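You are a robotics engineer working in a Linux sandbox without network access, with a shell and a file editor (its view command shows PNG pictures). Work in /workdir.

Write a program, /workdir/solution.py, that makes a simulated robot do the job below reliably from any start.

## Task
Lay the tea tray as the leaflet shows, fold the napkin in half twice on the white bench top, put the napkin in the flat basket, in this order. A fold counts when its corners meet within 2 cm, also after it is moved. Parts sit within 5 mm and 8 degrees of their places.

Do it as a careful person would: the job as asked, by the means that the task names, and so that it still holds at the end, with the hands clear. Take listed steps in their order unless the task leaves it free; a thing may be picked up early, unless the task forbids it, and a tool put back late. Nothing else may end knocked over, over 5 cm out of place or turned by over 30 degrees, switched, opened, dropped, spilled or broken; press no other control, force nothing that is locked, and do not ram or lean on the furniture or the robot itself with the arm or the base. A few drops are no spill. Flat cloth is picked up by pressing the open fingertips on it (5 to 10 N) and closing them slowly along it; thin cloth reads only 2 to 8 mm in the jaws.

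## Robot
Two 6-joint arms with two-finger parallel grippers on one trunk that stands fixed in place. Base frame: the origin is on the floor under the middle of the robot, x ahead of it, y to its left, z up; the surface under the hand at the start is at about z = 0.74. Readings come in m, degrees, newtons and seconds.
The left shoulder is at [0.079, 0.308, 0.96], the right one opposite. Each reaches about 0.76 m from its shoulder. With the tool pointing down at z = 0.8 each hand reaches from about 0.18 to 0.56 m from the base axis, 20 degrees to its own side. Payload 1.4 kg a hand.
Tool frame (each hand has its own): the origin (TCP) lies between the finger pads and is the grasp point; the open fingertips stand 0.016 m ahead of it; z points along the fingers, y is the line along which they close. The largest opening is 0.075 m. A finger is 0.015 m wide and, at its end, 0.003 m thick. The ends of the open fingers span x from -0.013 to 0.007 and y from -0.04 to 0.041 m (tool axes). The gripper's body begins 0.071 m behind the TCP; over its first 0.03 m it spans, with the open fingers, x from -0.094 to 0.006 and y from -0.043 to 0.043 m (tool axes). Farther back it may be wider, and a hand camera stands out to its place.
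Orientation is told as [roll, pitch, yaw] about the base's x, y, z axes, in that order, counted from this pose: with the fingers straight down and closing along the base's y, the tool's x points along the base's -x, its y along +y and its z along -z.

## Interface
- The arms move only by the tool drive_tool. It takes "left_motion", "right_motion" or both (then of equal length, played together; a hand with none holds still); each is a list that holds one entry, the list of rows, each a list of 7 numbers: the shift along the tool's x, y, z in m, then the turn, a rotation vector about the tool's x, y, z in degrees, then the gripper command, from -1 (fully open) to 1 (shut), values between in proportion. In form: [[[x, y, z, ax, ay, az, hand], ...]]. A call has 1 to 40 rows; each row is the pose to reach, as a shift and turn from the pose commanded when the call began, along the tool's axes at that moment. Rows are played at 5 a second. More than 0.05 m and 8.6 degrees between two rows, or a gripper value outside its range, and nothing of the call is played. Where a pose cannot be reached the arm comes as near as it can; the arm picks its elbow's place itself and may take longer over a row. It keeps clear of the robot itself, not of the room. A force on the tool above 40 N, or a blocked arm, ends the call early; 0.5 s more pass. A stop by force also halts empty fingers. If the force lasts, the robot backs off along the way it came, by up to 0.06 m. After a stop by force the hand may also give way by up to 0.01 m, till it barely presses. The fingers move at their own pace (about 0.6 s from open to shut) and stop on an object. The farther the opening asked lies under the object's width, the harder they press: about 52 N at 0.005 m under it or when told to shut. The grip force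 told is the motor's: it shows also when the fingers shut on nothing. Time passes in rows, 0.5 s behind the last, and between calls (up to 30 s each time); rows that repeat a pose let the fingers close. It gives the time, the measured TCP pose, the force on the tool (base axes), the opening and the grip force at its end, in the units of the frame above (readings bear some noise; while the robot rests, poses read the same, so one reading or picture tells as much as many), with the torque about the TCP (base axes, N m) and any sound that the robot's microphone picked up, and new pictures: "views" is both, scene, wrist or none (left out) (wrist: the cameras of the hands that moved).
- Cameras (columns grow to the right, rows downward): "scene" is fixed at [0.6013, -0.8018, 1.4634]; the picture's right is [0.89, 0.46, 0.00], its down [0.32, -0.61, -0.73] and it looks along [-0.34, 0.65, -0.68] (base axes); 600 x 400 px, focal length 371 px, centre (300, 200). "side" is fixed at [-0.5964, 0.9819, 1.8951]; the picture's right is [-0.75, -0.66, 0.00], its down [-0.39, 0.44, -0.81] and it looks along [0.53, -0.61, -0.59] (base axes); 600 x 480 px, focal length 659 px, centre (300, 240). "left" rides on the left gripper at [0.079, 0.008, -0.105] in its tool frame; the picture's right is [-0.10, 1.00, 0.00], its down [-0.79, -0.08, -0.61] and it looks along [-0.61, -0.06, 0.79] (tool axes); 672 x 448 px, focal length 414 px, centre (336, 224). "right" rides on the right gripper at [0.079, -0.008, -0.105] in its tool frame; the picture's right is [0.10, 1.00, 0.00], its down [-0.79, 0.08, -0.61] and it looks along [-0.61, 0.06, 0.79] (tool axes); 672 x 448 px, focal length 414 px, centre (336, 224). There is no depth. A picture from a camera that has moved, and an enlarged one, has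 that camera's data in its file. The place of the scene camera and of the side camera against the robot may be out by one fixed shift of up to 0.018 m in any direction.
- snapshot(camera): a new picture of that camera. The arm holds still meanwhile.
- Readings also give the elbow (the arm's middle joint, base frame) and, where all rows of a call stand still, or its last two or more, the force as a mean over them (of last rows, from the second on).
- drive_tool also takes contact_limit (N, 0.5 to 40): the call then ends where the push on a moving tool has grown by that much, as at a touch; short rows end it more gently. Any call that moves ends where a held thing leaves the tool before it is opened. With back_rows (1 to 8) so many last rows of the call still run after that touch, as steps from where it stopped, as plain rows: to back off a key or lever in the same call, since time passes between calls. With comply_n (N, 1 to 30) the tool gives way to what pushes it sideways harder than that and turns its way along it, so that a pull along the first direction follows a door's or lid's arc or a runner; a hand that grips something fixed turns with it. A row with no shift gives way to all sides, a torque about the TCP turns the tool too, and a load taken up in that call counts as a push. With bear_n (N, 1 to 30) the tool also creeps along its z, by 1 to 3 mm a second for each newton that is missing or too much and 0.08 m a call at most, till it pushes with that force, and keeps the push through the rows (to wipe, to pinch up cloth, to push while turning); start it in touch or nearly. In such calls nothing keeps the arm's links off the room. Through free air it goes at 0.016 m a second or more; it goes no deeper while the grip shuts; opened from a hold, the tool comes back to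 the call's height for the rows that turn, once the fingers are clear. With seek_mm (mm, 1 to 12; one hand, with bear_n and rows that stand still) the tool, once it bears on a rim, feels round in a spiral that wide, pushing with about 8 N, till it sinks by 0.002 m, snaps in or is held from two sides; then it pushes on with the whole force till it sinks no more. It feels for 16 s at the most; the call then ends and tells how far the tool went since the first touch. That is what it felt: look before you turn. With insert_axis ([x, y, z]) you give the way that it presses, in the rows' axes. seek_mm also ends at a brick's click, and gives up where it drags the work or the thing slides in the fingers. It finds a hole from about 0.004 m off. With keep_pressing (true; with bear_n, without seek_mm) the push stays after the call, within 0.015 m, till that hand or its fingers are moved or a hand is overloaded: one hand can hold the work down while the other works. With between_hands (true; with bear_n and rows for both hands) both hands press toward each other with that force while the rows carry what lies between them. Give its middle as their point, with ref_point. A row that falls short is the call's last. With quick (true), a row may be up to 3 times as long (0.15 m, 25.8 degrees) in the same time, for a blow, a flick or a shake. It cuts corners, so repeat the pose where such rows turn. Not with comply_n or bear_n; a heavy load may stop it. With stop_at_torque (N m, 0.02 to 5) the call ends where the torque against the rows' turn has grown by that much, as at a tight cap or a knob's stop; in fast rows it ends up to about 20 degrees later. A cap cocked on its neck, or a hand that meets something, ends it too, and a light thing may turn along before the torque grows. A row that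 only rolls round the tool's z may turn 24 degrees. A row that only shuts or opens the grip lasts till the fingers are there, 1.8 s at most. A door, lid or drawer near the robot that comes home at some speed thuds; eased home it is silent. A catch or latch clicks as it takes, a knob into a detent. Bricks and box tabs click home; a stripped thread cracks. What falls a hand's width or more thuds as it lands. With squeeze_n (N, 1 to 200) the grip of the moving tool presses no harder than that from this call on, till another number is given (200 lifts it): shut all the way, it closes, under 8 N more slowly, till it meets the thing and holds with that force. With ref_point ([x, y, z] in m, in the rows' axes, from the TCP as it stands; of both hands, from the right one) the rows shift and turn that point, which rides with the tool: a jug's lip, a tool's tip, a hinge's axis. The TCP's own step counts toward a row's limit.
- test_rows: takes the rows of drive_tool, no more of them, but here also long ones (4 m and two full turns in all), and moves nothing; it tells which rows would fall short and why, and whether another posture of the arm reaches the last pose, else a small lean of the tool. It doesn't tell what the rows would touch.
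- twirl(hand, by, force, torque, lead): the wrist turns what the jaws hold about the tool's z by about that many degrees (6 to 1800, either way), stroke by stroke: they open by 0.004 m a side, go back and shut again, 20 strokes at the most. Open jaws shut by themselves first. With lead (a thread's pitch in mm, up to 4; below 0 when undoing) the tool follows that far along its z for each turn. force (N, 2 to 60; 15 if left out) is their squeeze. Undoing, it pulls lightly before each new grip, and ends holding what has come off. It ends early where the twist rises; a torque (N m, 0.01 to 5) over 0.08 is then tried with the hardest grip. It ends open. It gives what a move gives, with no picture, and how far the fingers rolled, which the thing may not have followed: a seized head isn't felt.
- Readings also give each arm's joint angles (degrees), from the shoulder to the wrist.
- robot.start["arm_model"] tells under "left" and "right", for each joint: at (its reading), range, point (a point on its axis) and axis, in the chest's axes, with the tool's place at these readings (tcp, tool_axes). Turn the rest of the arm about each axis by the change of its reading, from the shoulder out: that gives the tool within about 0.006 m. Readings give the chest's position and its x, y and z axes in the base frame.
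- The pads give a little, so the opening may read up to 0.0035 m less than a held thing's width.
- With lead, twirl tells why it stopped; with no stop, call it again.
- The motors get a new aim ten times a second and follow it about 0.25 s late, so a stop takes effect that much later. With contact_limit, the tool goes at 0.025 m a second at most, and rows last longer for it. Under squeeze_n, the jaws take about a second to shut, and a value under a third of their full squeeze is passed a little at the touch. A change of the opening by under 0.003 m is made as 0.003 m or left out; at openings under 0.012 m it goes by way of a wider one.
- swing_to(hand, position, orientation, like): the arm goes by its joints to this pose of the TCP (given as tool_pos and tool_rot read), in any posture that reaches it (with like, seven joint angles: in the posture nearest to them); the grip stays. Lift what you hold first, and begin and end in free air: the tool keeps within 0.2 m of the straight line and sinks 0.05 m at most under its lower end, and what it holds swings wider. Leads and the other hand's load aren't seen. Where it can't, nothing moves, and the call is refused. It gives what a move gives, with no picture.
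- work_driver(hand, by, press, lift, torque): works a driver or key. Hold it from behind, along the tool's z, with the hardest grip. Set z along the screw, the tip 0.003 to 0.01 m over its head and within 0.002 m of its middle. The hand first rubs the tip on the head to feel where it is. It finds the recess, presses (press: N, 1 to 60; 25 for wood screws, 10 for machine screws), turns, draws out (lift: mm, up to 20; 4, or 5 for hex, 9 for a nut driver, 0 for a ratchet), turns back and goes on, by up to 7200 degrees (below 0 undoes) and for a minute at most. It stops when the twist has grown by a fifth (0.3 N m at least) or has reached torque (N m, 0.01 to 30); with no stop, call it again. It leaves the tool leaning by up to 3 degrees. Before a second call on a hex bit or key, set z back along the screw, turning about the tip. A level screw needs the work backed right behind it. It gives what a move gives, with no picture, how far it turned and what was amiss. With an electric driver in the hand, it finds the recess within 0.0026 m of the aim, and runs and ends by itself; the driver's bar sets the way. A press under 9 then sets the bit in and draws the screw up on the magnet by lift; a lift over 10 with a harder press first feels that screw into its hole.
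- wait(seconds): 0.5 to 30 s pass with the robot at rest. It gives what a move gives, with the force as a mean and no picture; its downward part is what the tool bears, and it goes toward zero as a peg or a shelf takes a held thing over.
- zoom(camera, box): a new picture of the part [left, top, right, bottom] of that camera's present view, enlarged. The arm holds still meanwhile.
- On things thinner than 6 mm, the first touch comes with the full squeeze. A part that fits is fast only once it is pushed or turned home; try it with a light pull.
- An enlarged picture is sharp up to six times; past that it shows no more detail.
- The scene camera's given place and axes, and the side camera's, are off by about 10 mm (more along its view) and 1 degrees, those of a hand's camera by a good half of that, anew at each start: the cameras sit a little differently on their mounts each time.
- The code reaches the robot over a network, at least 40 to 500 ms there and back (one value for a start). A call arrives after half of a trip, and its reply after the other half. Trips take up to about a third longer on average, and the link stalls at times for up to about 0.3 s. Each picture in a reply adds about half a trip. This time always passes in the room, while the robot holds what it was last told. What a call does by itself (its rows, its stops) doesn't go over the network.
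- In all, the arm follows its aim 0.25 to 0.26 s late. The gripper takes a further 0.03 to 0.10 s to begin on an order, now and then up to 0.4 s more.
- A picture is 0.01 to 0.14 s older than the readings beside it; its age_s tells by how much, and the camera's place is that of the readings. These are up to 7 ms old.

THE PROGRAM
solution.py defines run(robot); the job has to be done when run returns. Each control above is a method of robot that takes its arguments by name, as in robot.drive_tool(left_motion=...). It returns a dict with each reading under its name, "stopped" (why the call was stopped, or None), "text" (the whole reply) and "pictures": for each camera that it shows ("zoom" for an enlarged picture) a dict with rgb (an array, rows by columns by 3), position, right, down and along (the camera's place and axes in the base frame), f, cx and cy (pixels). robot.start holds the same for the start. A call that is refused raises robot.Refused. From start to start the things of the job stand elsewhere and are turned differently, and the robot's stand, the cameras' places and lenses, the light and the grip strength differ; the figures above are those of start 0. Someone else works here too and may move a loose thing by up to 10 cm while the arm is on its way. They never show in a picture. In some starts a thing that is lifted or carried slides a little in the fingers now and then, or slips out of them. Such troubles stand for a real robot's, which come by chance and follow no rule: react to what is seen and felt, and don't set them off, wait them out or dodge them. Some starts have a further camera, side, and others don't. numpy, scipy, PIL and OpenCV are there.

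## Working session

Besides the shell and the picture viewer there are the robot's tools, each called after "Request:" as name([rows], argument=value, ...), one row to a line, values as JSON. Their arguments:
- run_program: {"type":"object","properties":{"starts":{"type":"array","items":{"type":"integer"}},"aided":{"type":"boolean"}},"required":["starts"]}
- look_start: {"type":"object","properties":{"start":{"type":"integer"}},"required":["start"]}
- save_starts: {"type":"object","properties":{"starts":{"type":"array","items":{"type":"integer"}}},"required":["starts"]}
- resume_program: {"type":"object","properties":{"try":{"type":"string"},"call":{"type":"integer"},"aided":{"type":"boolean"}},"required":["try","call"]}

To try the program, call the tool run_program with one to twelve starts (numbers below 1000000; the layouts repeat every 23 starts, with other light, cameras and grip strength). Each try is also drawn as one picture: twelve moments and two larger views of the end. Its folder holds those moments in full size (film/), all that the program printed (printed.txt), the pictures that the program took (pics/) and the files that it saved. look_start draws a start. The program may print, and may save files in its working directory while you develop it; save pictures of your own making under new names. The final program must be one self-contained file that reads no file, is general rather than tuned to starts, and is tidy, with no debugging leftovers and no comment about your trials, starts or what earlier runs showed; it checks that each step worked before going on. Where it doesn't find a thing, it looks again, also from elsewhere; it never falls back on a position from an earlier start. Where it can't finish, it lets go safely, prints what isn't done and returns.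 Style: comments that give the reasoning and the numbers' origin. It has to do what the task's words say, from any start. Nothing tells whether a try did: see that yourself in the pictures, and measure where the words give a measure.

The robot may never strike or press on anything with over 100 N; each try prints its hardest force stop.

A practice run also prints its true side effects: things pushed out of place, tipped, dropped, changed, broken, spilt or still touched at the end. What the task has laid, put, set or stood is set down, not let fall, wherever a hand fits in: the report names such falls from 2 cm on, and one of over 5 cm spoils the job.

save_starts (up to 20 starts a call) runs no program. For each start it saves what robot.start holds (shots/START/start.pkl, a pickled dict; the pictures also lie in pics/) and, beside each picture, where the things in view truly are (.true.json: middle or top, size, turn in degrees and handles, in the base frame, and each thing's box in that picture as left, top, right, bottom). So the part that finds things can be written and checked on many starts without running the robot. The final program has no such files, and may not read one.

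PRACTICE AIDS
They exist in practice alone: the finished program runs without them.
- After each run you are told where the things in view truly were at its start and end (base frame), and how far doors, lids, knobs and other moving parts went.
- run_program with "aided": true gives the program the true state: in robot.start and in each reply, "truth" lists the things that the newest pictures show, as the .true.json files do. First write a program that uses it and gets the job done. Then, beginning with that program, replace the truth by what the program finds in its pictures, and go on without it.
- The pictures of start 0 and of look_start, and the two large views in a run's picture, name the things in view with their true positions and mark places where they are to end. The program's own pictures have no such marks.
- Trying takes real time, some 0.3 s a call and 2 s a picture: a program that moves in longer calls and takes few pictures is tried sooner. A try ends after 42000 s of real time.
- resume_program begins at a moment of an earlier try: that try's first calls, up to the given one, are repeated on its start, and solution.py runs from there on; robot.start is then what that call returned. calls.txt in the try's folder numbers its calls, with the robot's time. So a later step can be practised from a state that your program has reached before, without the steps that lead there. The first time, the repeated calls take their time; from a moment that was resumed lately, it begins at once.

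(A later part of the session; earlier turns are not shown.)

```bash
cd /workdir && cat src/30_view.py src/35_calibrate.py
```

```text
# ---------------------------------------------------------------- pictures

class View:
    """A hand camera's picture; its pose follows the arm's calibration."""

    def __init__(self, picture, arm):
        self.rgb = np.asarray(picture['rgb'])[..., :3]
        self.f, self.centre = picture['f'], np.array([picture['cx'], picture['cy']])
        self.size = np.array(self.rgb.shape[1::-1])
        self.place = np.array(picture['position'], float)
        self.axes = squared_up(np.array([picture['right'], picture['down'], picture['along']]).T)
        self.arm, self.tints = arm, {}
        tool = self.axes @ turn(MOUNTS[arm.side][1]).T
        self.q, self.gap = arm.joints_read_at(self.place - tool @ MOUNTS[arm.side][0], tool), arm.gap
        self.recalibrate()

    def recalibrate(self):
        place, axes = self.arm.pose(self.q)
        self.place, self.axes = place + axes @ self.arm.mount, axes @ self.arm.mount_axes

    def moved(self, place, axes):
        """The same picture, taken for one from another camera pose."""
        other = copy(self)
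        other.place, other.axes, other.colour = place, axes, self.colour
        return other

    def without(self, parts):
        """The same picture with these parts, and 6 pixels round them, counted as hidden."""
        other = self.moved(self.place, self.axes)
        other.clear = self.clear.copy()
        for part in parts:
            other.clear[cv2.dilate(part.mask(self), np.ones((13, 13))) > 0] = 0
        return other

    def changed(self, change):
        return self.moved(self.place + change[:3], turn(change[3:]) @ self.axes)

    def pixels(self, points):
        local = (np.asarray(points) - self.place) @ self.axes
        return self.centre + self.f * local[..., :2] / np.maximum(local[..., 2:], 1e-3)

    def edge(self, points, ways, outward):
        """Pixels of points on edges that run along `ways`, and the edges' outward normals in the picture."""
        pixels = self.pixels(points)
        normals = unit(self.pixels(points + 1e-4 * ways) - pixels + 1e-12)[:, ::-1] * [1, -1]
        return pixels, normals * np.sign(((self.pixels(points + 1e-4 * outward) - pixels) * normals).sum(axis=1))[:, None]

    def rays(self, pixels):
        local = (np.asarray(pixels, float) - self.centre) / self.f
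        return np.concatenate([local, np.ones_like(local[..., :1])], axis=-1) @ self.axes.T

    def on_level(self, pixels, z):
        rays = self.rays(pixels)
        return self.place + rays * (z - self.place[2]) / np.minimum(rays[..., 2:], -1e-3)

    def inside(self, pixels, margin=2):
        return ((pixels > margin) & (pixels < self.size - margin)).all(axis=-1)

    @cached_property
    def clear(self):
        """1 where the picture shows the room, 0 where the camera's own gripper is in the way."""
        mask = np.ones(self.rgb.shape[:2], np.uint8)
        outlines = finger_pixels(self, self.arm.mount, self.arm.mount_axes, FINGER_SHADOW)
        for outline in outlines:
            cv2.fillPoly(mask, [np.round(outline).astype(np.int32)], 0)
        mask[int(outlines[:, 0, 1].min()) - 45:] = 0
        return cv2.erode(mask, np.ones((5, 5), np.uint8)).astype(np.float32)

    def shows(self, pixels, margin=2):
        return self.inside(pixels, margin) & (sample(self.clear, pixels) > 0.99)

    @cached_property
    def colour(self):
        """The picture with its cast and exposure taken out: the white bench is about (1, 1, 1)."""
        rgb = self.rgb.astype(np.float32) + 2
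        pixels = grid_over([2, 2], self.size, 4)
        spots = self.on_level(pixels, BENCH)
        on_bench = (spots[..., 0] > 0.2) & (spots[..., 0] < 0.85) & (abs(spots[..., 1]) < 0.75) & self.shows(pixels)
        some = sample(rgb, pixels)[on_bench]
        grey = some[(some.min(axis=1) > 0.8 * some.max(axis=1)) & (some[:, 1] > 0.45 * self.arm.white[1])]
        if len(grey) > 500:
            self.arm.white = np.median(grey[grey[:, 1] >= np.percentile(grey[:, 1], 50)], axis=0)
        return rgb / self.arm.white

    def from_above(self, image, grid, z):
        """An image of this view, redrawn on a grid of places (..., 2) at height z; 0 where unseen."""
        pixels = self.pixels(np.concatenate([grid, np.full(grid.shape[:-1] + (1,), z)], axis=-1))
        return sample(image * self.clear, pixels) * self.inside(pixels)


def grid_over(low, high, step):
    return np.stack(np.meshgrid(np.arange(low[0], high[0], step), np.arange(low[1], high[1], step),
                                indexing='ij'), axis=-1)


def ramp(values, zero, one):
    return np.clip((values - zero) / (one - zero), 0, 1).astype(np.float32)


def sample(image, pixels):
    """Image values at sub-pixel places; the last axis is the colour, if there is one."""
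    where = np.asarray(pixels, np.float32).reshape(-1, pixels.shape[-2], 2) - 0.5
    values = cv2.remap(image, where, None, cv2.INTER_LINEAR, borderMode=cv2.BORDER_REPLICATE)
    return values.reshape(pixels.shape[:-1] + image.shape[2:])


def peak_of(curves):
    """Sub-sample place and height of each row's highest point."""
    rows = np.arange(len(curves))
    best = curves[:, 1:-1].argmax(axis=1) + 1
    a, b, c = curves[rows, best - 1], curves[rows, best], curves[rows, best + 1]
    return best + np.clip(0.5 * (a - c) / np.minimum(a - 2 * b + c, -1e-9), -0.5, 0.5), b


def across(pixels, normals, reach):
    """Half-pixel steps along the normals, and the places that they lead to."""
    steps = np.arange(-reach, reach + 0.25, 0.5)
    return steps, pixels[:, None] + normals[:, None] * steps[:, None]


# ---------------------------------------------------------------- calibration

# The edge of a finger as its own camera sees it (tool frame, y from the finger's inner face):
# up the far side, across the tip, down the near side.
FINGER_EDGE = np.array([[-0.0478, 0.0020, -0.0332], [-0.0179, 0.0001, 0.0012], [-0.0054, 0.0002, 0.0155],
                        [0.0049, 0.0001, 0.0154], [0.0057, 0.0027, 0.0161], [0.0069, 0.0069, -0.0132],
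                        [0.0083, 0.0212, -0.0509]])
FINGER_SHADOW = np.vstack([FINGER_EDGE, [[0.009, 0.026, -0.066], [-0.02, 0.026, -0.075], [-0.06, 0.002, -0.06]]])

# The tray's rings in its own frame (x, y, radius of the 6 mm wide band's middle), from the
# leaflet's view from above: teapot, tin, three cups.
RINGS = np.array([[-0.045, 0.035, 0.0376], [0.075, 0.050, 0.0271],
                  [-0.075, -0.058, 0.0246], [0.0, -0.058, 0.0246], [0.075, -0.058, 0.0246]])
RING_LEVEL = BENCH + 0.012
TRAY_FLOOR, TRAY_RIM = BENCH + 0.008, BENCH + 0.016
TRAY_HALF = np.array([0.12, 0.10])
BASKET_HALF, BASKET_FLOOR, BASKET_RIM = 0.0955, BENCH + 0.004, BENCH + 0.028
SEARCH_STEP = 0.004

Sighting = namedtuple('Sighting', 'view landmark seen weights')


def finger_pixels(view, mount, mount_axes, shape=FINGER_EDGE):
    both = np.array([shape * [1, side, 1] + [0, side * view.gap / 2, 0] for side in (1, -1)])
    local = (both - mount) @ mount_axes
    return view.centre + view.f * local[..., :2] / local[..., 2:]


def find_mount(arm, views):
    """Set the camera's true place on the gripper from the dark fingers' outline in its pictures.

    The views must have the same opening. Each pixel's brightest value among them is used,
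    so that the fingers stand out wherever some picture has a light ground behind them.
    """
    bright = np.max([view.rgb.astype(np.float32).mean(axis=2) for view in views], axis=0)
    counts = [8, 4, 3, 2, 6, 12]
    piece = np.repeat(np.arange(6), counts)
    share = np.concatenate([0.05 + 0.9 * (np.arange(n) + 0.5) / n for n in counts])[:, None]
    mount, mount_axes = np.array(MOUNTS[arm.side][0]), turn(MOUNTS[arm.side][1])

    def outline(change):
        corners = finger_pixels(views[0], mount + change[:3], turn(change[3:]) @ mount_axes)
        way = corners[:, piece + 1] - corners[:, piece]
        normals = unit(way)[..., ::-1] * [[[1, -1]], [[-1, 1]]]
        return (corners[:, piece] + way * share).reshape(-1, 2), normals.reshape(-1, 2)

    def contrast(change):
        pixels, normals = outline(change)
        outer, inner = sample(bright, np.array([pixels + 6 * normals, pixels - 6 * normals])) + 8
        return np.clip(np.log(outer / inner), -0.3, 0.7).mean()

    sideways = np.arange(-0.016, 0.017, 0.002)
    change = max((np.r_[mount_axes @ [x, y, z], 0, 0, 0] for x in sideways for y in sideways
                  for z in np.arange(-0.016, 0.017, 0.004)), key=contrast)
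    for reach in (9, 6, 4, 3):
        pixels, normals = outline(change)
        steps, places = across(pixels, normals, reach)
        values = sample(bright, places)
        at, rise = peak_of((values[:, 3:] - values[:, :-3]) / values.max(axis=1, keepdims=True))
        edges = pixels + normals * (steps[0] + 0.5 * at + 0.75)[:, None]
        good = (rise > 0.12) & (values[:, :3].mean(axis=1) < 0.7 * values[:, -3:].mean(axis=1)) & (pixels[:, 1] < 360)

        def misfit(x):
            p, n = outline(x)
            return np.r_[((edges - p) * n).sum(axis=1)[good] / 0.4, x[:3] / 0.005, x[3:] / 0.007]
        fit = least_squares(misfit, change, loss='soft_l1', x_scale=0.001)
        change = fit.x
    if (abs(fit.fun[:-6]) < 2).sum() < 40:
        raise Trouble(f'the {arm.side} fingers are not clear in their camera')
    arm.mount, arm.mount_axes = mount + change[:3], turn(change[3:]) @ mount_axes


class Landmark:
    """A rigid thing lying on the bench, by which a camera can tell where it is."""
    level = BENCH

    def __init__(self, x, y, yaw):
        self.place, self.yaw = np.array([x, y, self.level]), yaw
        self.axes = about_z(yaw)

    def local(self, points):
        return (points - self.place) @ self.axes

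    def sight(self, view, leeway=np.repeat([0.03, 0.08], 3)):
        """The camera's pose in this thing's frame, and the weights of its six errors."""
        seen = view.moved(self.local(view.place), self.axes.T @ view.axes)
        change = self.rough_change(seen, leeway)
        for reach in self.reaches:
            seen = seen.changed(change)
            misses = self.measure(seen, reach)
            fit = least_squares(lambda x: np.r_[misses(seen.changed(x)), x / leeway], np.zeros(6),
                                loss='soft_l1', x_scale=0.01)
            change = fit.x
        if np.median(abs(fit.fun[:-6])) > 0.8:
            raise Trouble('the landmark does not fit')
        # The joints' play (0.6 mm, 0.15 degrees) comes on top of what the picture leaves open.
        spread = np.linalg.inv(fit.jac.T @ fit.jac) + np.diag(np.repeat([0.0006, 0.0026], 3) ** 2)
        return Sighting(view, self, seen.changed(change), np.linalg.inv(np.linalg.cholesky(spread)))

    @classmethod
    def best_match(cls, grid, yaws, scales, score_for):
        """The highest of score_for(places of a kernel in the thing's frame) over the grid, and the thing there."""
        around = grid_over([-0.16, -0.16], [0.161, 0.161], SEARCH_STEP)
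        best = (-1.0, None)
        for yaw in rad(yaws):
            for scale in scales:
                score = sum(cv2.filter2D(image, -1, (part / part.sum()).astype(np.float32), borderType=0)
                            for image, part in score_for(around @ about_z(yaw)[:2, :2] / scale))
                at = np.unravel_index(score.argmax(), score.shape)
                if score[at] > best[0]:
                    best = (float(score[at]), cls(*grid[at], yaw))
        return best


def goldness(view):
    red, green, blue = np.moveaxis(view.colour, -1, 0)
    return np.maximum(0, np.minimum(green - blue, 2.2 * (green - 0.55 * red)))


def off_rings(points):
    """Signed distance of tray-frame points from the nearest ring's middle line."""
    misses = np.linalg.norm(points[..., None, :2] - RINGS[:, :2], axis=-1) - RINGS[:, 2]
    return np.take_along_axis(misses, abs(misses).argmin(axis=-1)[..., None], -1)[..., 0]


class Tray(Landmark):
    level, reaches = RING_LEVEL, (0.009, 0.007, 0.007)

    def ring(self, index):
        """The spot on the tray's floor in the middle of a ring."""
        return at_height(self.place + self.axes @ [*RINGS[index, :2], 0], TRAY_FLOOR)

    @classmethod
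    def search(cls, view, yaws=range(0, 360, 5)):
        """Best match of gold rings on a dark ground in this view: (score up to 1, tray)."""
        grid = grid_over([0.0, -0.4], [0.8, 0.9], SEARCH_STEP)
        gold = ramp(goldness(view), 0.08, 0.2)
        dark = ramp(view.colour.max(axis=2), 0.75, 0.5) * (1 - gold)
        gold, dark = (view.from_above(image, grid, RING_LEVEL) for image in (gold, dark))
        gold_nearby = cv2.GaussianBlur(cv2.dilate(gold, np.ones((2, 2))), (0, 0), 0.8)

        def score_for(local):
            miss = abs(off_rings(local))
            return ((0.65 * gold_nearby, miss < 0.003),
                    (0.35 * dark - 0.8 * gold, (miss > 0.010) & (abs(local) < TRAY_HALF - 0.006).all(axis=-1)))
        return cls.best_match(grid, yaws, (0.93, 1.0, 1.07), score_for)

    @staticmethod
    def rough_change(seen, leeway):
        gold = np.argwhere((goldness(seen) > 0.14) & (seen.clear > 0))[:, ::-1] + 0.5
        gold = gold[abs(off_rings(seen.on_level(gold, 0))) < 0.016]
        if len(gold) < 150:
            raise Trouble('no rings in view')
        gold = gold[::len(gold) // 600 + 1]
        return least_squares(lambda x: np.r_[off_rings(seen.changed(x).on_level(gold, 0)) / 0.003, x / leeway],
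                             np.zeros(6), loss='cauchy', x_scale=0.01).x

    @staticmethod
    def measure(seen, reach):
        """Find the rings' middle lines; gives the function that tells a camera pose's misfit to them."""
        angles = np.arange(48) * np.pi / 24
        rings = np.repeat(RINGS, 48, axis=0)
        outward = np.tile(np.c_[np.cos(angles), np.sin(angles), 0 * angles], (5, 1))
        middles = rings * [1, 1, 0] + outward * rings[:, 2:]
        steps = np.arange(-reach, reach + 1e-6, 0.0003)
        pixels = seen.pixels(middles[:, None] + outward[:, None] * steps[:, None])
        gold = sample(goldness(seen), pixels)
        top = gold.max(axis=1, keepdims=True) + 1e-6
        band = ramp(gold / top, 0.35, 0.65)
        width, middle = band.sum(axis=1) * 0.0003, (band * steps).sum(axis=1) / (band.sum(axis=1) + 1e-6)
        ends = sample(seen.colour.max(axis=2), pixels[:, [0, -1]]).max(axis=1)
        good = (seen.shows(pixels).all(axis=1) & (top[:, 0] > 0.1) & (band[:, [0, -1]].max(axis=1) == 0)
                & (width > 0.004) & (width < 0.009) & (ends < 0.8))
        if good.sum() < 12:
            raise Trouble('too little of the rings in view')
        found, rings = seen.pixels(middles + outward * middle[:, None])[good], rings[good]
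        return lambda view: (np.linalg.norm((view.on_level(found, 0) - rings)[:, :2], axis=1) - rings[:, 2]) / 0.0005


class Basket(Landmark):
    reaches = (22, 10, 5, 3)

    @classmethod
    def search(cls, view, yaws=range(-45, 45, 5)):
        """Best match of a tan square in this view: (score up to 1, basket)."""
        grid = grid_over([0.0, -0.9], [0.8, 0.5], SEARCH_STEP)
        tan = view.from_above(ramp(goldness(view) / view.colour.max(axis=2), 0.12, 0.22), grid, BENCH + 0.016)

        def score_for(local):
            out = abs(local).max(axis=-1) - BASKET_HALF
            return (tan, out < 0), (-0.7 * tan, (out > 0.008) & (out < 0.024))
        return cls.best_match(grid, yaws, (1.05,), score_for)

    @staticmethod
    def rough_change(seen, leeway):
        return np.zeros(6)

    @staticmethod
    def measure(seen, reach):
        """Find the outline of the overhanging rim; seen from outside, that is its lower edge, 4 mm down."""
        outward = np.repeat([flat(angle) for angle in np.arange(4) * np.pi / 2], 30, axis=0)
        way = cross(UP, outward)
        points = outward * BASKET_HALF + way * np.tile(np.linspace(-0.08, 0.08, 30), 4)[:, None]
        points[:, 2] = BASKET_RIM - BENCH - 0.004 * (outward @ seen.place > BASKET_HALF)
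        pixels, normals = seen.edge(points, way, outward)
        steps, places = across(pixels, normals, reach + 2)
        tan = sample(goldness(seen), places)
        beyond = np.maximum.accumulate(tan[:, ::-1], axis=1)[:, ::-1]
        at, drop = peak_of(np.where(beyond[:, 4:] < 0.6 * tan[:, :-4].max(axis=1, keepdims=True),
                                    tan[:, :-4] - tan[:, 4:], 0))
        good = (drop > 0.05) & seen.shows(places).all(axis=1)
        if (good.reshape(4, -1).sum(axis=1) >= 8).sum() < 3:
            raise Trouble('too little of the basket in view')
        found = pixels + normals * (steps[0] + 0.5 * at + 1)[:, None]
        return lambda view: ((view.pixels(points) - found) * normals).sum(axis=1)[good] / 0.7


def fit_arm(arm, sightings, loose):
    """Set an arm's offsets, and the places of the `loose` landmarks, from sightings; gives each one's misfit.

    Only the wrist may be far off. The first arm also fixes the common frame, by leaving
    its hand, in the middle of its workspace, where the readings put it.
    """
    usual = np.array([0.0, 0.3, 1.6, 1.2, np.pi / 2, 0.0])
    usual_place = arm.chain(usual)[0]
    before = [np.r_[thing.place[:2], thing.yaw] for thing in loose]

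    def misfit(x):
        arm.offset, arm.shift = x[:6], x[6:9]
        for thing, was, change in zip(loose, before, x[9:].reshape(-1, 3)):
            thing.__init__(*(was + change))
        errors = []
        for view, thing, seen, weights in sightings:
            view.recalibrate()
            errors.append(weights @ np.r_[thing.local(view.place) - seen.place,
                                          turn_of(thing.axes.T @ view.axes @ seen.axes.T)])
        return np.r_[np.concatenate(errors), x[:6] / rad([0.3, 0.3, 0.3, 6, 6, 6]),
                     (arm.pose(usual)[0] - usual_place) / 0.01, x[9:] / 0.3]
    fit = least_squares(misfit, np.r_[arm.offset, arm.shift, np.zeros(3 * len(loose))],
                        x_scale=0.01, loss='soft_l1', f_scale=2)
    return np.sqrt((misfit(fit.x)[:6 * len(sightings)].reshape(-1, 6) ** 2).mean(axis=1))
```

```bash
cd /workdir && cat src/50_room.py src/60_survey.py
```

```text
# ---------------------------------------------------------------- keeping clear

def finger_balls():
    """Balls (x, y, z, radius) that fill one finger, in the tool frame with y from its inner face."""
    balls = []
    for z in (0.014, 0.008, 0.001, -0.008, -0.019, -0.032, -0.047, -0.062):
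        radius = np.interp(z, [-0.07, -0.051, -0.013, 0.016], [0.026, 0.021, 0.007, 0.003]) / 2
        far = np.interp(z, [-0.065, -0.033, 0.001, 0.016], [-0.09, -0.048, -0.018, -0.0054])
        count = int((0.006 - far) / max(2.5 * radius, 0.008)) + 1
        balls += [(x, radius, z, radius) for x in np.linspace(far + radius, 0.006 - radius, count)]
    return np.array(balls)


FINGER_BALLS = finger_balls()
OPEN_FINGERS = np.vstack([(FINGER_BALLS + [0, FULL_GAP / 2, 0, 0]) * [1, side, 1, 1] for side in (1, -1)])
# The gripper's body, the wrist behind it (0.044 off the TCP) and the camera's rod, with some room to spare.
HAND_BALLS = np.array([(x, y, -0.09, 0.022) for x in (-0.076, -0.044, -0.012) for y in (-0.028, 0, 0.028)]
                      + [(-0.044, 0, z, 0.04) for z in (-0.125, -0.16, -0.2)]
                      + [(x, 0, -0.116, 0.012) for x in (0.005, 0.025, 0.045, 0.065)])
# The slab that carries the shoulders, as the robot's own reach test bounds it.
SLAB_FRONT, SLAB_TOP, SLAB_HALF = 0.15, 0.85, 0.52
# From the camera toward the middle of what the fingers leave free of its picture (tool axes).
SIGHT_LINE = np.array([-0.454, 0.0, 0.891])
RISES = (0, 0.008, 0.016, 0.028, 0.042, 0.06, 0.085, 0.12, 0.16)


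def arm_balls(arm, q, gap):
    """Balls that fill the arm from its elbow on: (centres, radii), the fingers' first."""
    place, axes, joints = arm.true_chain(q)
    finger = FINGER_BALLS + [0, gap / 2, 0, 0]
    camera = np.r_[arm.mount - 0.009 * arm.mount_axes[:, 2], 0.017]
    hand = np.vstack([finger, finger * [1, -1, 1, 1], HAND_BALLS, camera])
    motor = joints[5] + 0.065 * unit(cross(cross(axes[:, 2], joints[4] - joints[5]), axes[:, 2])) + 0.03 * -axes[:, 2]
    links = np.vstack([motor, np.linspace(joints[3], joints[2], 6), np.linspace(joints[2], joints[1], 6)[1:4]])
    return np.vstack([place + hand[:, :3] @ axes.T, links]), np.r_[hand[:, 3], np.full(len(links), 0.045)]


def rim_points(landmark, half, top):
    """Points along the top of a landmark's rectangular rim."""
    t = np.linspace(-1, 1, 60)
    square = np.vstack([np.c_[t, 0 * t + side][:, ::way] for side in (-1, 1) for way in (-1, 1)])
    return np.c_[landmark.place[:2] + square * half @ landmark.axes[:2, :2].T, np.full(len(square), top)]


class Room:
    """What is known to stand on the bench, and the ways round it."""

    def __init__(self, body):
        self.body, self.parts = body, []
        self.tray = self.basket = None
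        self.leaflet = Leaflet([0.63, 0.0, BENCH], 0.0, 1.0)
        self.unknown = 0.08        # up to this height anything may stand, till the parts are found
        self.label_known = False   # whether the tin's turn has been read off an edge of its label

    def others(self, part):
        return [other for other in self.parts if other is not part]

    def note_label(self, tin, view, others=()):
        self.label_known |= read_label(tin, view, others, guess=not self.label_known)

    def gauge(self, arm, near=(), alone=False, touching=False):
        """A function that tells the least distance of the arm (posture, opening) from everything.

        The parts in `near` are being worked on and may come 8 mm closer. `alone` leaves the other arm out,
        and `touching` lets the fingers come down on the bench.
        """
        things = [part.at(part.kind.shape.skin) for part in self.parts if part not in near and part is not arm.load]
        things += [rim_points(thing, half, top) for thing, half, top
                   in ((self.tray, TRAY_HALF, TRAY_RIM), (self.basket, BASKET_HALF, BASKET_RIM)) if thing]
        trees = [(cKDTree(np.vstack(points)), allowance) for points, allowance
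                 in ((things, 0.0), ([part.at(part.kind.shape.skin) for part in near], 0.008)) if points]
        other = self.body.other(arm)
        other_centres, other_radii = arm_balls(other, other.goal, other.jaws)
        fingers, ground = 2 * len(FINGER_BALLS), BENCH + self.unknown
        load = arm.load and arm.held[0] + arm.load.kind.shape.skin[::3] @ arm.held[1].T

        def clearance(q, gap):
            centres, radii = arm_balls(arm, q, gap)
            distances = [] if alone else [(cdist(centres, other_centres) - radii[:, None] - other_radii).min() - 0.01]
            centres, radii = centres[:-3], radii[:-3]
            distances.append((centres[fingers:, 2] - radii[fingers:]).min() - ground)
            distances += [] if touching else [centres[:, 2].min() - ground + 0.012]
            if load is not None:
                place, axes = arm.pose(q)
                centres, radii = np.vstack([centres, place + load @ axes.T]), np.r_[radii, np.zeros(len(load))]
            for gaps in (from_trunk(centres), self.leaflet.distance(centres),
                         *(tree.query(centres, distance_upper_bound=0.1)[0] + more for tree, more in trees)):
                distances.append((gaps - radii).min())
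            # The robot refuses to bring the camera or the open fingers near its trunk, and goes by its readings in that.
            place, axes = arm.chain(q)[:2]
            guarded = np.vstack([OPEN_FINGERS, np.r_[MOUNTS[arm.side][0], 0.006]])
            return min(*distances, (from_trunk(place + guarded[:, :3] @ axes.T) - guarded[:, 3]).min() - 0.02)
        return clearance

    def route(self, arm, goal, gap, near=()):
        """Postures from where the arm is to `goal` that keep clear, or None.

        A part may slip from the fingers, so it stays upright and as low as it can: each 25 mm
        above its lower end counts as much as going the way once more.
        """
        clearance = self.gauge(arm, near)
        ends = [(arm.pose(q)[0], clearance(q, gap) - 0.002) for q in (arm.goal, goal)]

        def clear(q):
            # 15 mm all round, or what the two ends leave while the hand is near them.
            return q is not None and clearance(q, gap) > min(
                0.015, *(space + 0.1 * apart(arm.pose(q)[0], end) for end, space in ends))
        best, least = None, np.inf
        for bow in (0, 0.04, -0.04, 0.08, -0.08, 0.13, -0.13, 0.2, -0.2):
            stations = sweep(arm, arm.goal, goal, bow)
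            places = np.array([place for place, _, _ in stations])
            steps = np.linalg.norm(np.gradient(places, axis=0), axis=1) + 1e-3
            rises, cost = [], steps.sum()
            for step, (place, axes, seed) in zip(steps, stations):
                if cost < least:
                    rises.append(next((rise for rise in RISES if clear(drawn_in(arm, place + rise * UP, axes, seed))), np.inf))
                    cost += step * rises[-1] / (0.025 if arm.load else 0.2)
            if cost < least:
                track = over_rises(arm, stations, rises, goal)
                if track and all(map(clear, track)):
                    best, least = track, cost
        return best

    def follow(self, arm, track, step=0.04, gap=None, **options):
        """Move through postures in free air."""
        if not self.body.play({arm: paced(arm, track, step)}, None if gap is None else {arm: gap}, **options):
            self.body.renew_aim(arm)
            raise Trouble(f'the {arm.side} arm was stopped on its way')

    def go(self, arm, goal, gap=FULL_GAP, near=()):
        """Take the empty hand to a posture; False if there is no clear way."""
        track = self.route(arm, goal, max(gap, arm.jaws), near)
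        if track:
            self.follow(arm, track, gap=gap)
        return bool(track)

    def park(self, arm):
        """Take the hand up and out to its own side."""
        goal = arm.solve(np.array([0.22, 0.55 * arm.sign, 1.02]), hand_axes(0.9 * arm.sign, 0.3))
        if abs(goal - arm.goal).max() > 0.2 and not self.go(arm, goal):
            raise Trouble(f'no way to take the {arm.side} arm aside')

    def peer(self, arm, spot, yaw, tilt, distance):
        """A picture of a spot, from as near to this direction (degrees) and distance as can be, or None."""
        clearance = self.gauge(arm)
        options = product((0, 15, -15, 35, -35), (0, 8, -8, 16, 26, 36), (1, 0.88, 1.12, 0.76, 1.3))
        for swing, lean, share in sorted(options, key=lambda o: abs(o[0]) / 2 + abs(o[1]) + 60 * abs(o[2] - 1)):
            axes = hand_axes(rad(yaw + swing), rad(tilt + lean))
            goal = arm.solve(spot - axes @ (share * distance * SIGHT_LINE + arm.mount), axes)
            try:
                if goal is not None and goal[2] > EASY_ELBOW and clearance(goal, FULL_GAP) > 0.02 and self.go(arm, goal):
                    return self.body.look(arm)
            except Trouble:
                break
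        return None


def from_trunk(points):
    """Distance of points from the slab and the two shoulder posts on it."""
    x, y, z = points.T
    beyond = np.maximum(np.c_[x - SLAB_FRONT, abs(y) - SLAB_HALF, z - SLAB_TOP], 0)
    return np.minimum(np.linalg.norm(beyond, axis=1), np.maximum(np.hypot(x - 0.06, abs(y) - 0.3) - 0.06, z - 1.02))


def drawn_in(arm, place, axes, seed):
    """The posture for a pose; where reach runs out, the hand draws back toward the shoulder. None if that fails."""
    there = arm.pose(seed)
    if np.allclose(there[0], place, atol=1e-4) and np.allclose(there[1], axes, atol=1e-3):
        return seed
    back = -flat(arm.bearing(place)[0])
    postures = (arm.solve(place + by * back, axes, seed) for by in (0, 0.008, 0.02, 0.04, 0.07, 0.11))
    return next((q for q in postures if q is not None and q[2] > min(seed[2], EASY_ELBOW) - 0.03), None)


def lifted(arm, q, z):
    """Postures that raise the TCP to a height, as far as it will go."""
    (place, axes), track = arm.pose(q), [q]
    for height in np.linspace(place[2], z, int((z - place[2]) / 0.015) + 2)[1:] if z > place[2] + 0.002 else ():
        higher = drawn_in(arm, at_height(place, height), axes, track[-1])
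        track += [] if higher is None else [higher]
    return track


def sweep(arm, start, end, bow):
    """Stations (place, axes, posture near it) on the joints' way, bowed aside in a half ellipse that deep."""
    p, far = arm.pose(start)[0], arm.pose(end)[0]
    aside = flat(heading(far - p) + np.pi / 2)
    count = int(max((np.linalg.norm(far - p) + 2 * abs(bow)) / 0.02, abs(end - start).max() / 0.12)) + 3
    stations = []
    for angle in np.linspace(0, np.pi, count):
        q = start + (end - start) * (angle / np.pi + (1 - np.cos(angle)) / 2) / 2
        place, axes = arm.pose(q)
        if arm.load:
            place, axes = at_height(place, min(p[2], far[2])), turn(cross(axes @ arm.held[1][:, 2], UP)) @ axes
        stations.append((place + bow * np.sin(angle) * aside, axes, q))
    return stations


def over_rises(arm, stations, rises, goal):
    """A track, in steps of 0.06 rad at most, that passes each station and its neighbours that high up, or None."""
    index = np.arange(len(rises))
    heights = np.array([place[2] for place, _, _ in stations]) + rises
    heights[[0, -1]] = np.maximum(heights[[0, -1]], [arm.pose(q)[0][2] for q in (arm.goal, goal)])
    if arm.load or max(rises) > 0:
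        heights = (heights - 0.025 * np.maximum(abs(index - index[:, None]) - 1, 0)).max(axis=1)
    corners = [drawn_in(arm, at_height(place, z), axes, seed) for (place, axes, seed), z in zip(stations, heights)]
    if any(q is None for q in corners):
        return None
    return filled(lifted(arm, arm.goal, heights[0]) + corners[1:-1] + lifted(arm, goal, heights[-1])[::-1], 0.06)


# ---------------------------------------------------------------- the survey

WORK_AREA = (0.19, -0.80), (0.86, 0.74)
# Looks over the left half of the bench, mirrored for the right: spot (x, y), yaw, tilt, distance.
# The first four cover it; the others see it from elsewhere.
OVERVIEW = [(0.32, 0.33, 0, 0, 0.38), (0.52, 0.50, 10, 12, 0.40), (0.54, 0.16, -10, 12, 0.40), (0.66, 0.34, 0, 22, 0.42),
            (0.36, 0.14, -40, 5, 0.38), (0.36, 0.54, 40, 5, 0.38), (0.58, 0.26, -45, 18, 0.40),
            (0.58, 0.46, 45, 18, 0.40), (0.62, 0.02, -20, 25, 0.40), (0.66, 0.62, 25, 25, 0.42)]
# Looks at a landmark (yaw, tilt, distance) that turn the wrist's three joints enough to tell their errors apart.
ROUND_LOOKS = [(0, 0, 0.34), (70, 0, 0.33), (-70, 0, 0.33), (40, 12, 0.35), (-40, 12, 0.35), (100, 10, 0.33),
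               (-100, 10, 0.33)]
SIDE_LOOKS = [(45, 15, 0.42), (80, 20, 0.45), (110, 20, 0.45)]


def overview(room, arm, looks):
    views = (room.peer(arm, np.array([x, arm.sign * y, BENCH]), arm.sign * yaw, tilt, distance)
             for x, y, yaw, tilt, distance in looks)
    return [view for view in views if view]


def looks_everywhere(room, looks):
    views = []
    for arm in room.body.arms:
        room.park(room.body.other(arm))
        views += overview(room, arm, looks)
    return views


def looks_at(room, spot, swings, tilt, distance):
    """Pictures of a spot by the nearer hand, from these directions off its straight way there, each when asked for."""
    arm = min(room.body.arms, key=lambda arm: arm.bearing(spot)[1])
    room.park(room.body.other(arm))
    ahead = np.degrees(arm.bearing(spot)[0])
    yield from filter(None, (room.peer(arm, spot, ahead + swing, tilt, distance) for swing in swings))


def sightings_of(landmark, views):
    """What these views tell of a landmark that is known only roughly, if they show enough of it."""
    found = []
    for view in views:
        score, seen = landmark.search(view, np.degrees(landmark.yaw) + np.arange(-15, 16, 5))
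        try:
            if score > 0.45:
                found.append(seen.sight(view)._replace(landmark=landmark))
        except Trouble:
            pass
    return found


def calibrate(room, arm, kind):
    """Find the landmark on an arm's side of the bench and calibrate the arm by it; gives it and the views taken."""
    room.park(room.body.other(arm))
    views = []
    for looks in (OVERVIEW[:4], OVERVIEW[4:]):
        views += overview(room, arm, looks)
        score, landmark = max((kind.search(view) for view in views), key=lambda match: match[0])
        if score > 0.62:
            break
    if score < 0.5:
        raise Trouble(f'the {kind.__name__.lower()} is not to be seen')
    close = [view for view in (room.peer(arm, landmark.place, *look) for look in ROUND_LOOKS) if view]
    # The tray ties the second arm into the first one's frame.
    across_bench = [view for view in (room.peer(arm, room.tray.place, *look) for look in SIDE_LOOKS if room.tray) if view]
    views += close + across_bench
    find_mount(arm, views)
    for view in views:
        view.recalibrate()
    sightings = sightings_of(landmark, close) + sightings_of(room.tray, across_bench)
    while len(sightings) >= 3:
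        misfits = fit_arm(arm, sightings, [landmark])
        if misfits.max() < 3:
            for view in views:
                view.recalibrate()
            return landmark, views
        del sightings[misfits.argmax()]
    raise Trouble(f'the {arm.side} arm could not be calibrated')


def find_parts(room, views):
    """Find the seven parts, looking again from elsewhere if one is not seen twice over."""
    for looks in (OVERVIEW[4:], OVERVIEW[:4], ()):
        # The teapot comes first, as bits of it look like its lid.
        parts = []
        for kind, count in ((TEAPOT, 1), (TIN, 1), (CUP, 3), (LID, 1), (STRAINER, 1)):
            parts += agreed_parts(kind, views, *WORK_AREA, BENCH, parts)[:count]
        if len(parts) == 7 and min(part.score for part in parts) > 0.55:
            break
        views = views + looks_everywhere(room, looks)
    if len(parts) < 7:
        raise Trouble('not all parts of the tea set are to be seen')
    room.parts, room.unknown = parts, 0.0
    tin = parts[1]
    for view in views:
        seek_label(room, tin, view)


def seek_label(room, tin, view):
    """Unless the tin's turn is known, learn what this view tells of it."""
    if view and not room.label_known and view.inside(view.pixels(tin.middle)):
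        seen = tin.fitted(view, standing(TIN), room.others(tin))
        if seen.score > 0.7:
            room.note_label(seen, view, room.others(tin))
            tin.axes = seen.axes


def survey(room):
    """Calibrate both arms and find everything on the bench."""
    room.tray, left_views = calibrate(room, room.body.left, Tray)
    room.basket, right_views = calibrate(room, room.body.right, Basket)
    room.leaflet = Leaflet.search(left_views + right_views)
    find_parts(room, left_views + right_views)
```

```bash
cd /workdir && cat src/70_tray.py
```

```text
# ---------------------------------------------------------------- laying the tray

# Where a part belongs: on a ring of the tray, or at `offset` from the foot of its `host`, the teapot.
# `turned` parts must also face the way the tray does. It waits `hover` above that and is let go at `drop`.
Seat = namedtuple('Seat', 'ring turned host offset hover drop', defaults=(0, False, None, 0, 0.028, 0.0))
Hold = namedtuple('Hold', 'cost axes')
Hop = namedtuple('Hop', 'cost arm pick_axes spot put_axes')

YAWS = rad(np.arange(0, 360, 15))
TILTS = (0, 8, 16, 24, 32, 40, 46, 52, 58, 64)
# Seen at a slant, an error in height shows as one in place; so a part is seated by a steep hand.
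STEEP_TILTS = TILTS[:4]
HOVER = 0.065
CARRY_STEP = 0.028
# How far a part may sit off in the fingers (ahead, sideways, up): the jaws centre it, but it can swing between them.
IN_HAND = np.array([0.004, 0.001, 0.004, 0.02, 0.06, 0.05])


def seat_pose(room, part, seat):
    """The part as it is to stand in the end."""
    place = seat.host.place + seat.offset if seat.host else room.tray.ring(seat.ring)
    return Part(part.kind, place, room.tray.axes if seat.turned else about_z(part.yaw))


def grip_place(part, axes):
    return part.at(part.kind.grip.height * UP) - part.kind.grip.ahead * axes[:, 2]


def open_for(part, margin=0.012):
    return min(FULL_GAP, part.kind.grip.width + 2 * margin)


def holds(room, arm, part, pose, tilts, gap, near=(), rise=0.0):
    """The ways in which an arm can hold a part at a pose and `rise` above it, by tilt and yaw in the part's frame."""
    kept = room.parts
    room.parts = room.others(part) + [pose]
    clearance = room.gauge(arm, [pose, *near], alone=True)
    room.parts = kept
    found = {}
    for tilt, (index, yaw) in product(tilts, enumerate(YAWS)):
        axes = hand_axes(pose.yaw + yaw, rad(tilt))
        place = grip_place(pose, axes)
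        there = arm.solve(place, axes)
        before = None if there is None else arm.solve(place - HOVER * axes[:, 2], axes, there)
        if before is None or rise and arm.solve(place + rise * UP, axes, there) is None:
            continue
        space = min(clearance(q, gap) for q in (there, (there + before) / 2, before))
        if space > 0.003:
            slack = min(np.minimum(q - arm.low, arm.high - q).min() for q in (there, before))
            found[tilt, index] = Hold(tilt / 30 + 150 * max(0, 0.016 - space) + 8 * max(0, 0.25 - slack)
                                      + 2 * max(0, EASY_ELBOW - there[2]) + 0.15 * abs(there[5]), axes)
    return found


def best_hop(room, arm, part, picks, spot, tilts, turned, near=()):
    """The best way to take the part to a spot with one of these holds, or None."""
    puts = holds(room, arm, part, spot, sorted({tilt for tilt, _ in picks} & set(tilts)), open_for(part, 0.005), near, 0.05)
    hops = [Hop(pick.cost + put.cost + 0.1 * abs(turn_of(put.axes @ pick.axes.T)[2]), arm, pick.axes, spot, put.axes)
            for (tilt, yaw), pick in picks.items() for (put_tilt, put_yaw), put in puts.items()
            if tilt == put_tilt and (yaw == put_yaw or not turned)]
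    return min(hops, key=lambda hop: hop.cost, default=None)


def free_spots(room, part, arm):
    """Places on the bench where a part can wait for the left hand, the handiest first."""
    spots = np.insert(grid_over([0.29, -0.16], [0.54, 0.6], 0.03).reshape(-1, 2), 2, BENCH, axis=1)
    space = np.min([np.linalg.norm((spots - other.place)[:, :2], axis=1) - other.kind.shape.radius
                    for other in room.others(part)]
                   + [(abs(thing.local(spots)[:, :2]) - half).max(axis=1)
                      for thing, half in ((room.tray, TRAY_HALF), (room.basket, BASKET_HALF))], axis=0) - part.kind.shape.radius
    carry = np.linalg.norm(spots - part.place, axis=1)
    reach = np.array([[one.bearing(spot)[1] for one in (room.body.left, arm)] for spot in spots])
    cost = carry + 6 * np.maximum(reach - [0.42, 0.52], 0).sum(axis=1) + 10 * np.maximum(0.08 - space, 0)
    return [spots[i] for i in np.argsort(cost) if space[i] > 0.03 and carry[i] > 0.05]


def plan_hop(room, part, seat):
    """The next move of a part: to its seat if one hold serves for that, else to a spot on the way."""
    picks = {arm: holds(room, arm, part, part, TILTS, open_for(part), hosts(room, seat)) for arm in room.body.arms}
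    goal = seat_pose(room, part, seat)
    hops = [best_hop(room, arm, part, picks[arm], goal, STEEP_TILTS, seat.turned, hosts(room, seat)) for arm in picks]
    hops = [hop for hop in hops if hop]
    if hops and min(hop.cost for hop in hops) < 4.5:
        return min(hops, key=lambda hop: hop.cost), True
    for arm in sorted(picks, key=lambda arm: min((hold.cost for hold in picks[arm].values()), default=np.inf)):
        for place in free_spots(room, part, arm)[:24:4] if picks[arm] else ():
            hop = best_hop(room, arm, part, picks[arm], Part(part.kind, place, about_z(part.yaw)), TILTS, False)
            if hop:
                return hop, False
    if hops:
        return hops[0], True
    raise Trouble(f'no hand can get hold of the {part.kind.name}')


def hosts(room, seat):
    """The parts that something in this seat rests on."""
    return [part for part in room.parts if seat.host and part.kind in (TEAPOT, STRAINER)
            and apart(part.place, seat.host.place) < 0.01]


def glide(room, arm, place, axes, step=0.015, **options):
    """Move the hand in a straight line."""
    track = straight(arm, arm.goal, place, axes)
    if track is None:
        raise Trouble(f'the {arm.side} arm does not reach that far')
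    room.follow(arm, track, step, **options)


def set_jaws(room, arm, gap, **options):
    room.body.play({arm: [arm.goal] * 2}, {arm: gap}, **options)


def as_seen(room, part):
    """What shows of a part, and the parts that may hide it: on the teapot just its top, which nothing hides."""
    if part.place[2] < TRAY_FLOOR + 0.015:
        return part, room.others(part)
    return Part(FLANGE if part.kind is STRAINER else part.kind, part.place, part.axes), []


def look_at(room, view, part, shift, height):
    """Correct a standing part's place by a fresh picture; False if it is not about there."""
    shown, others = as_seen(room, part)
    seen = shown.fitted(view, standing(part.kind, shift, height), others, reach=shift)
    if seen.score < 0.7:
        found = search_parts(part.kind, view, part.place - 0.045, part.place + 0.045, part.place[2], others)
        seen = max(found + [seen], key=lambda one: one.score)
    trace('look', part.kind.name, round(seen.score, 2), ((seen.place - part.place) * 1e3).round(1))
    if seen.score < 0.5:
        return False
    if part.kind is TIN:
        seen.axes = part.axes
        room.label_known &= apart(seen.place, part.place) < 0.012
        room.note_label(seen, view, others)
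    part.become(seen)
    return True


def find_again(room, part):
    """Look for a part: where it should be, then round that place, then all over the bench and the tray."""
    room.unknown = 0.08
    try:
        near = looks_at(room, part.middle, (0, 45, -45), 5, 0.3)
        views = list(islice(near, 1))
        if views and look_at(room, views[0], part, 0.012, 0.004):
            return
        room.label_known &= part.kind is not TIN
        levels = (*WORK_AREA, BENCH), (room.tray.place - 0.16, room.tray.place + 0.16, TRAY_FLOOR)
        for looks in (None, OVERVIEW[:4], OVERVIEW[4:]):
            views += looks_everywhere(room, looks) if looks else near
            found = [one for level in levels for one in agreed_parts(part.kind, views, *level, room.others(part))]
            if found and max(one.score for one in found) > 0.55:
                part.become(max(found, key=lambda one: one.score))
                return
    finally:
        room.unknown = 0.0
    raise Trouble(f'the {part.kind.name} is not to be seen')


def find_label(room, tin):
    """Look at the tin from its sides till an edge of the label is seen."""
    if not room.label_known:
        for view in looks_at(room, tin.middle, (60, -60, 0, 100, -100), 20, 0.24):
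            seek_label(room, tin, view)
            if room.label_known:
                break


def pick_up(room, part, hop):
    """Take a part and lift it a little; False if it turns out to stand elsewhere."""
    arm, axes, gap, planned = hop.arm, hop.pick_axes, open_for(part), part.place
    room.park(room.body.other(arm))
    hover = arm.solve(grip_place(part, axes) - HOVER * axes[:, 2], axes)
    if hover is None or not room.go(arm, hover, gap, [part]):
        raise Trouble(f'no clear way to the {part.kind.name}')
    if not look_at(room, room.body.look(arm), part, 0.012, 0.004):
        raise Trouble(f'the {part.kind.name} is not where it was')
    if apart(part.place, planned) > 0.025:
        return False
    glide(room, arm, grip_place(part, axes) - 0.035 * axes[:, 2], axes)
    room.body.settle([arm], 0.0015, 2)
    planned = part.place
    if not look_at(room, room.body.look(arm), part, 0.006, 0.003) or apart(part.place, planned) > 0.01:
        raise Trouble(f'the {part.kind.name} is not where it was')
    glide(room, arm, grip_place(part, axes), axes, 0.006)
    room.body.settle([arm], 0.001, 3)
    set_jaws(room, arm, 0.0, squeeze_n=part.kind.grip.squeeze)
    place, axes = arm.pose()
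    trace('grip', part.kind.name, arm.gap, ((place - grip_place(part, axes)) * 1e3).round(1))
    # The jaws have drawn the part to their middle.
    part.place = part.place + axes[:, 1] * (axes[:, 1] @ (place - grip_place(part, axes)))
    arm.load, arm.held = part, ((part.place - place) @ axes, axes.T @ part.axes)
    arm.way_back = hop._replace(spot=copy(part), put_axes=hop.pick_axes)
    check_grip(arm)
    room.follow(arm, lifted(arm, arm.goal, place[2] + Seat().hover), 0.012)
    return True


def check_grip(arm):
    """The pads give by up to 3.5 mm, so the opening reads that much under the width."""
    if not -0.007 < arm.gap - arm.load.kind.grip.width < 0.003:
        raise Trouble(f'the {arm.load.kind.name} is not in the fingers')


def carried(arm, q=None):
    place, axes = arm.pose(q)
    return Part(arm.load.kind, place + axes @ arm.held[0], axes @ arm.held[1])


def look_at_load(room, arm):
    """Measure how the part sits in the fingers, as it may have slid; gives the picture."""
    check_grip(arm)
    view, expected = room.body.look(arm), carried(arm)
    leeway = IN_HAND * [1, 1, 1, 1, 1, 1 if expected.kind is TEAPOT else 0.02]
    frame = about_z(heading(arm.pose()[1][:, 1]) - np.pi / 2)
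    seen = expected.fitted(view, leeway, reach=0.004, frame=frame)
    if seen.score < 0.8:
        seen = max(seen, expected.fitted(view, 3 * leeway, reach=0.012, frame=frame), key=lambda one: one.score)
    trace('load', round(seen.score, 2), ((seen.place - expected.place) * 1e3).round(1),
          np.degrees(turn_of(seen.axes @ expected.axes.T)).round(1))
    if seen.score > 0.45:
        if seen.kind is TIN:
            room.note_label(seen, view)
        place, axes = arm.pose(view.q)
        arm.held = (seen.place - place) @ axes, axes.T @ seen.axes
    arm.load.become(carried(arm))
    return view


def hand_for(arm, place, axes, yaw=None):
    """The tool pose, near these axes, that has the held part upright at a place (and facing `yaw`)."""
    lean = cross(axes @ arm.held[1][:, 2], UP)
    axes = turn(lean) @ axes
    if yaw is not None:
        axes = about_z(wrapped(yaw - heading(axes @ arm.held[1][:, 0]))) @ axes
    return place - axes @ arm.held[0], axes


def seat_in(room, view, part, seat):
    """Where this picture shows the seat, which takes the arm's remaining error out; None if it does not tell."""
    if seat.host:
        covers = [Part(FLANGE, other.place) for other in hosts(room, seat) if other.kind is STRAINER and other is not part]
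        seen = seat.host.fitted(view, standing(TEAPOT, 0.005, 0.0015), [part, *covers], reach=0.005)
        trace('host', round(seen.score, 2), ((seen.place - seat.host.place) * 1e3).round(1))
        return seen.place + seat.offset if seen.score > 0.3 else None
    try:
        seen = room.tray.sight(view.without(room.parts), np.array([0.005, 0.005, 0.0015, 0.005, 0.005, 0.008])).seen
    except Trouble as trouble:
        trace('ring', trouble)
        return None
    place = view.place + view.axes @ seen.axes.T @ (room.tray.local(room.tray.ring(seat.ring)) - seen.place)
    trace('ring', ((place - room.tray.ring(seat.ring)) * 1e3).round(1))
    return place


def put_down(room, part, hop, seat):
    """Carry the held part low over the bench to a spot, or to its seat, and set it down there."""
    arm, place, axes = hop.arm, hop.spot.place, hop.put_axes
    yaw = hop.spot.yaw if seat and seat.turned else None
    hover, drop = (seat.hover, seat.drop) if seat else (Seat().hover, 0.0)
    look_at_load(room, arm)
    goal = arm.solve(*hand_for(arm, place + hover * UP, axes, yaw))
    track = None if goal is None else room.route(arm, goal, arm.gap)
    if not track:
        raise Trouble(f'no clear way for the {part.kind.name}')
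    room.follow(arm, track, CARRY_STEP)
    # Over a seat the hand looks, comes nearer, and looks again.
    for height in (hover - 0.007 if seat.host else 0.010,) * 2 if seat else (0.010,):
        view = look_at_load(room, arm)
        seen = seat and seat_in(room, view, part, seat)
        place = place if seen is None else seen
        glide(room, arm, *hand_for(arm, place + height * UP, axes, yaw))
        room.body.settle([arm], 0.0008, 3)
    trace('before', ((carried(arm).place - place) * 1e3).round(1))
    # The joints' friction leads the hand astray on the way down, so it is set right once more just short of the end.
    glide(room, arm, *hand_for(arm, place + (drop + 0.004) * UP, axes, yaw), 0.005)
    room.body.settle([arm], 0.0008, 2)
    glide(room, arm, *hand_for(arm, place + drop * UP, axes, yaw), 0.004)
    trace('down', ((carried(arm).place - place) * 1e3).round(1), arm.force)
    release(room, arm, hop.spot.place[2])


def release(room, arm, level):
    """Open the fingers a little and draw them off the part, which then stands on that level."""
    part, (place, axes) = arm.load, arm.pose(arm.goal)
    part.become(Part(part.kind, at_height(carried(arm).place, level), about_z(carried(arm).yaw)))
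    set_jaws(room, arm, open_for(part, 0.005))
    arm.load = None
    glide(room, arm, place - HOVER * axes[:, 2], axes)


def sits_right(room, part, seat, views, strict):
    """Check a part in its seat by the first of these pictures that shows both."""
    for view in views:
        goal = seat_in(room, view, part, seat)
        if goal is not None:
            break
    else:
        raise Trouble(f'the place of the {part.kind.name} is not to be seen')
    shown, others = as_seen(room, part)
    lean = 0.04 if seat.host else 1e-3
    seen = Part(shown.kind, goal, part.axes).fitted(
        view, np.array([0.005, 0.005, 0.001, lean, lean, 0.1 if part.kind is TEAPOT else 1e-3]), others, reach=0.005)
    if seen.score < 0.4:
        trace('CHECK', part.kind.name, round(seen.score, 2))
        raise Trouble(f'the {part.kind.name} is not in its place')
    part.become(Part(part.kind, seat_pose(room, part, seat).place + seen.place - goal, about_z(seen.yaw)))
    if part.kind is TIN:
        room.label_known = False
        seek_label(room, part, view)
        find_label(room, part)
    off, lean = apart(seen.place, goal), np.degrees(np.arccos(min(1.0, seen.axes[2, 2])))
    askew = abs(np.degrees(wrapped(part.yaw - room.tray.yaw))) * seat.turned
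    trace('CHECK', part.kind.name, round(seen.score, 2), ((seen.place - goal) * 1e3).round(1), round(lean, 1), round(askew, 1))
    # The task allows 5 mm and 8 degrees. The teapot's neck centres what lies level in it.
    return max(off / 0.005, lean / 8, askew / 8) < (0.65 if strict and not seat.host else 0.9)


def put_back(room, arm):
    """Return a held part to where it was taken from or, failing that, set it down where it is."""
    try:
        put_down(room, arm.load, arm.way_back, None)
    except Trouble:
        if arm.load:
            foot, (place, axes) = carried(arm).place, arm.pose()
            level = TRAY_FLOOR if (abs(room.tray.local(foot)[:2]) < TRAY_HALF).all() else BENCH
            with suppress(Trouble):
                if arm.gap > 0.5 * arm.load.kind.grip.width:
                    glide(room, arm, place - (foot[2] - level) * UP, axes, 0.005, contact_limit=18)
            release(room, arm, level)


def back_off(room):
    """After trouble: set down what is still held, and draw both hands up."""
    for arm in room.body.arms:
        room.body.renew_aim(arm)
        if arm.load:
            put_back(room, arm)
        room.follow(arm, lifted(arm, arm.goal, BENCH + 0.13), 0.02)


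def bring(room, part, seat):
    """Move a part to its seat, hop by hop, till a picture shows it sitting right."""
    seatings, troubles, lost, views = 0, 0, False, []
    for _ in range(14):
        try:
            if lost:
                back_off(room)
                find_again(room, part)
            lost = False
            if np.linalg.norm(part.place - seat_pose(room, part, seat).place) < 0.012:
                seatings += 1
                if sits_right(room, part, seat, chain(views, looks_at(room, part.middle, (0, 50, -50), 0, 0.24)), seatings < 3):
                    return
            if part.kind is TIN:
                find_label(room, part)
            hop, final = plan_hop(room, part, seat)
            trace('HOP', part.kind.name, hop.arm.side, final, round(hop.cost, 1), hop.spot.place.round(3),
                  [(int(np.degrees(heading(a[:, 1]))) - 90, int(np.degrees(np.arccos(-a[2, 2])) + .5)) for a in (hop.pick_axes, hop.put_axes)])
            views = []
            if pick_up(room, part, hop):
                put_down(room, part, hop, seat if final else None)
                views = [room.body.look(hop.arm)] if final else []
        except Trouble as trouble:
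            print(f'Trying again: {trouble}.')
            troubles, lost, views = troubles + 1, True, []
            if troubles > 5:
                break
    raise Trouble(f'the {part.kind.name} could not be put in its place')


def lay_tray(room):
    """The leaflet's steps: teapot, strainer, lid, tin, and the three cups."""
    teapot, tin, *cups, lid, strainer = room.parts
    bring(room, teapot, Seat(0, turned=True))
    # The flange (35 mm up) rests on the neck (66 mm); the fingertips reach 8 mm below it.
    bring(room, strainer, Seat(host=teapot, offset=0.031 * UP, hover=0.046, drop=0.009))
    # The lid's rim (6.5 mm up) rests on the flange's top (37 mm).
    bring(room, lid, Seat(host=teapot, offset=strainer.place - teapot.place + 0.0305 * UP, hover=0.02))
    bring(room, tin, Seat(1, turned=True))
    # From the left to the right, so that no cup has to be carried over another.
    cups.sort(key=lambda cup: -cup.place[1])
    for cup, ring in zip(cups, sorted((2, 3, 4), key=lambda ring: -room.tray.ring(ring)[1])):
        bring(room, cup, Seat(ring))
```

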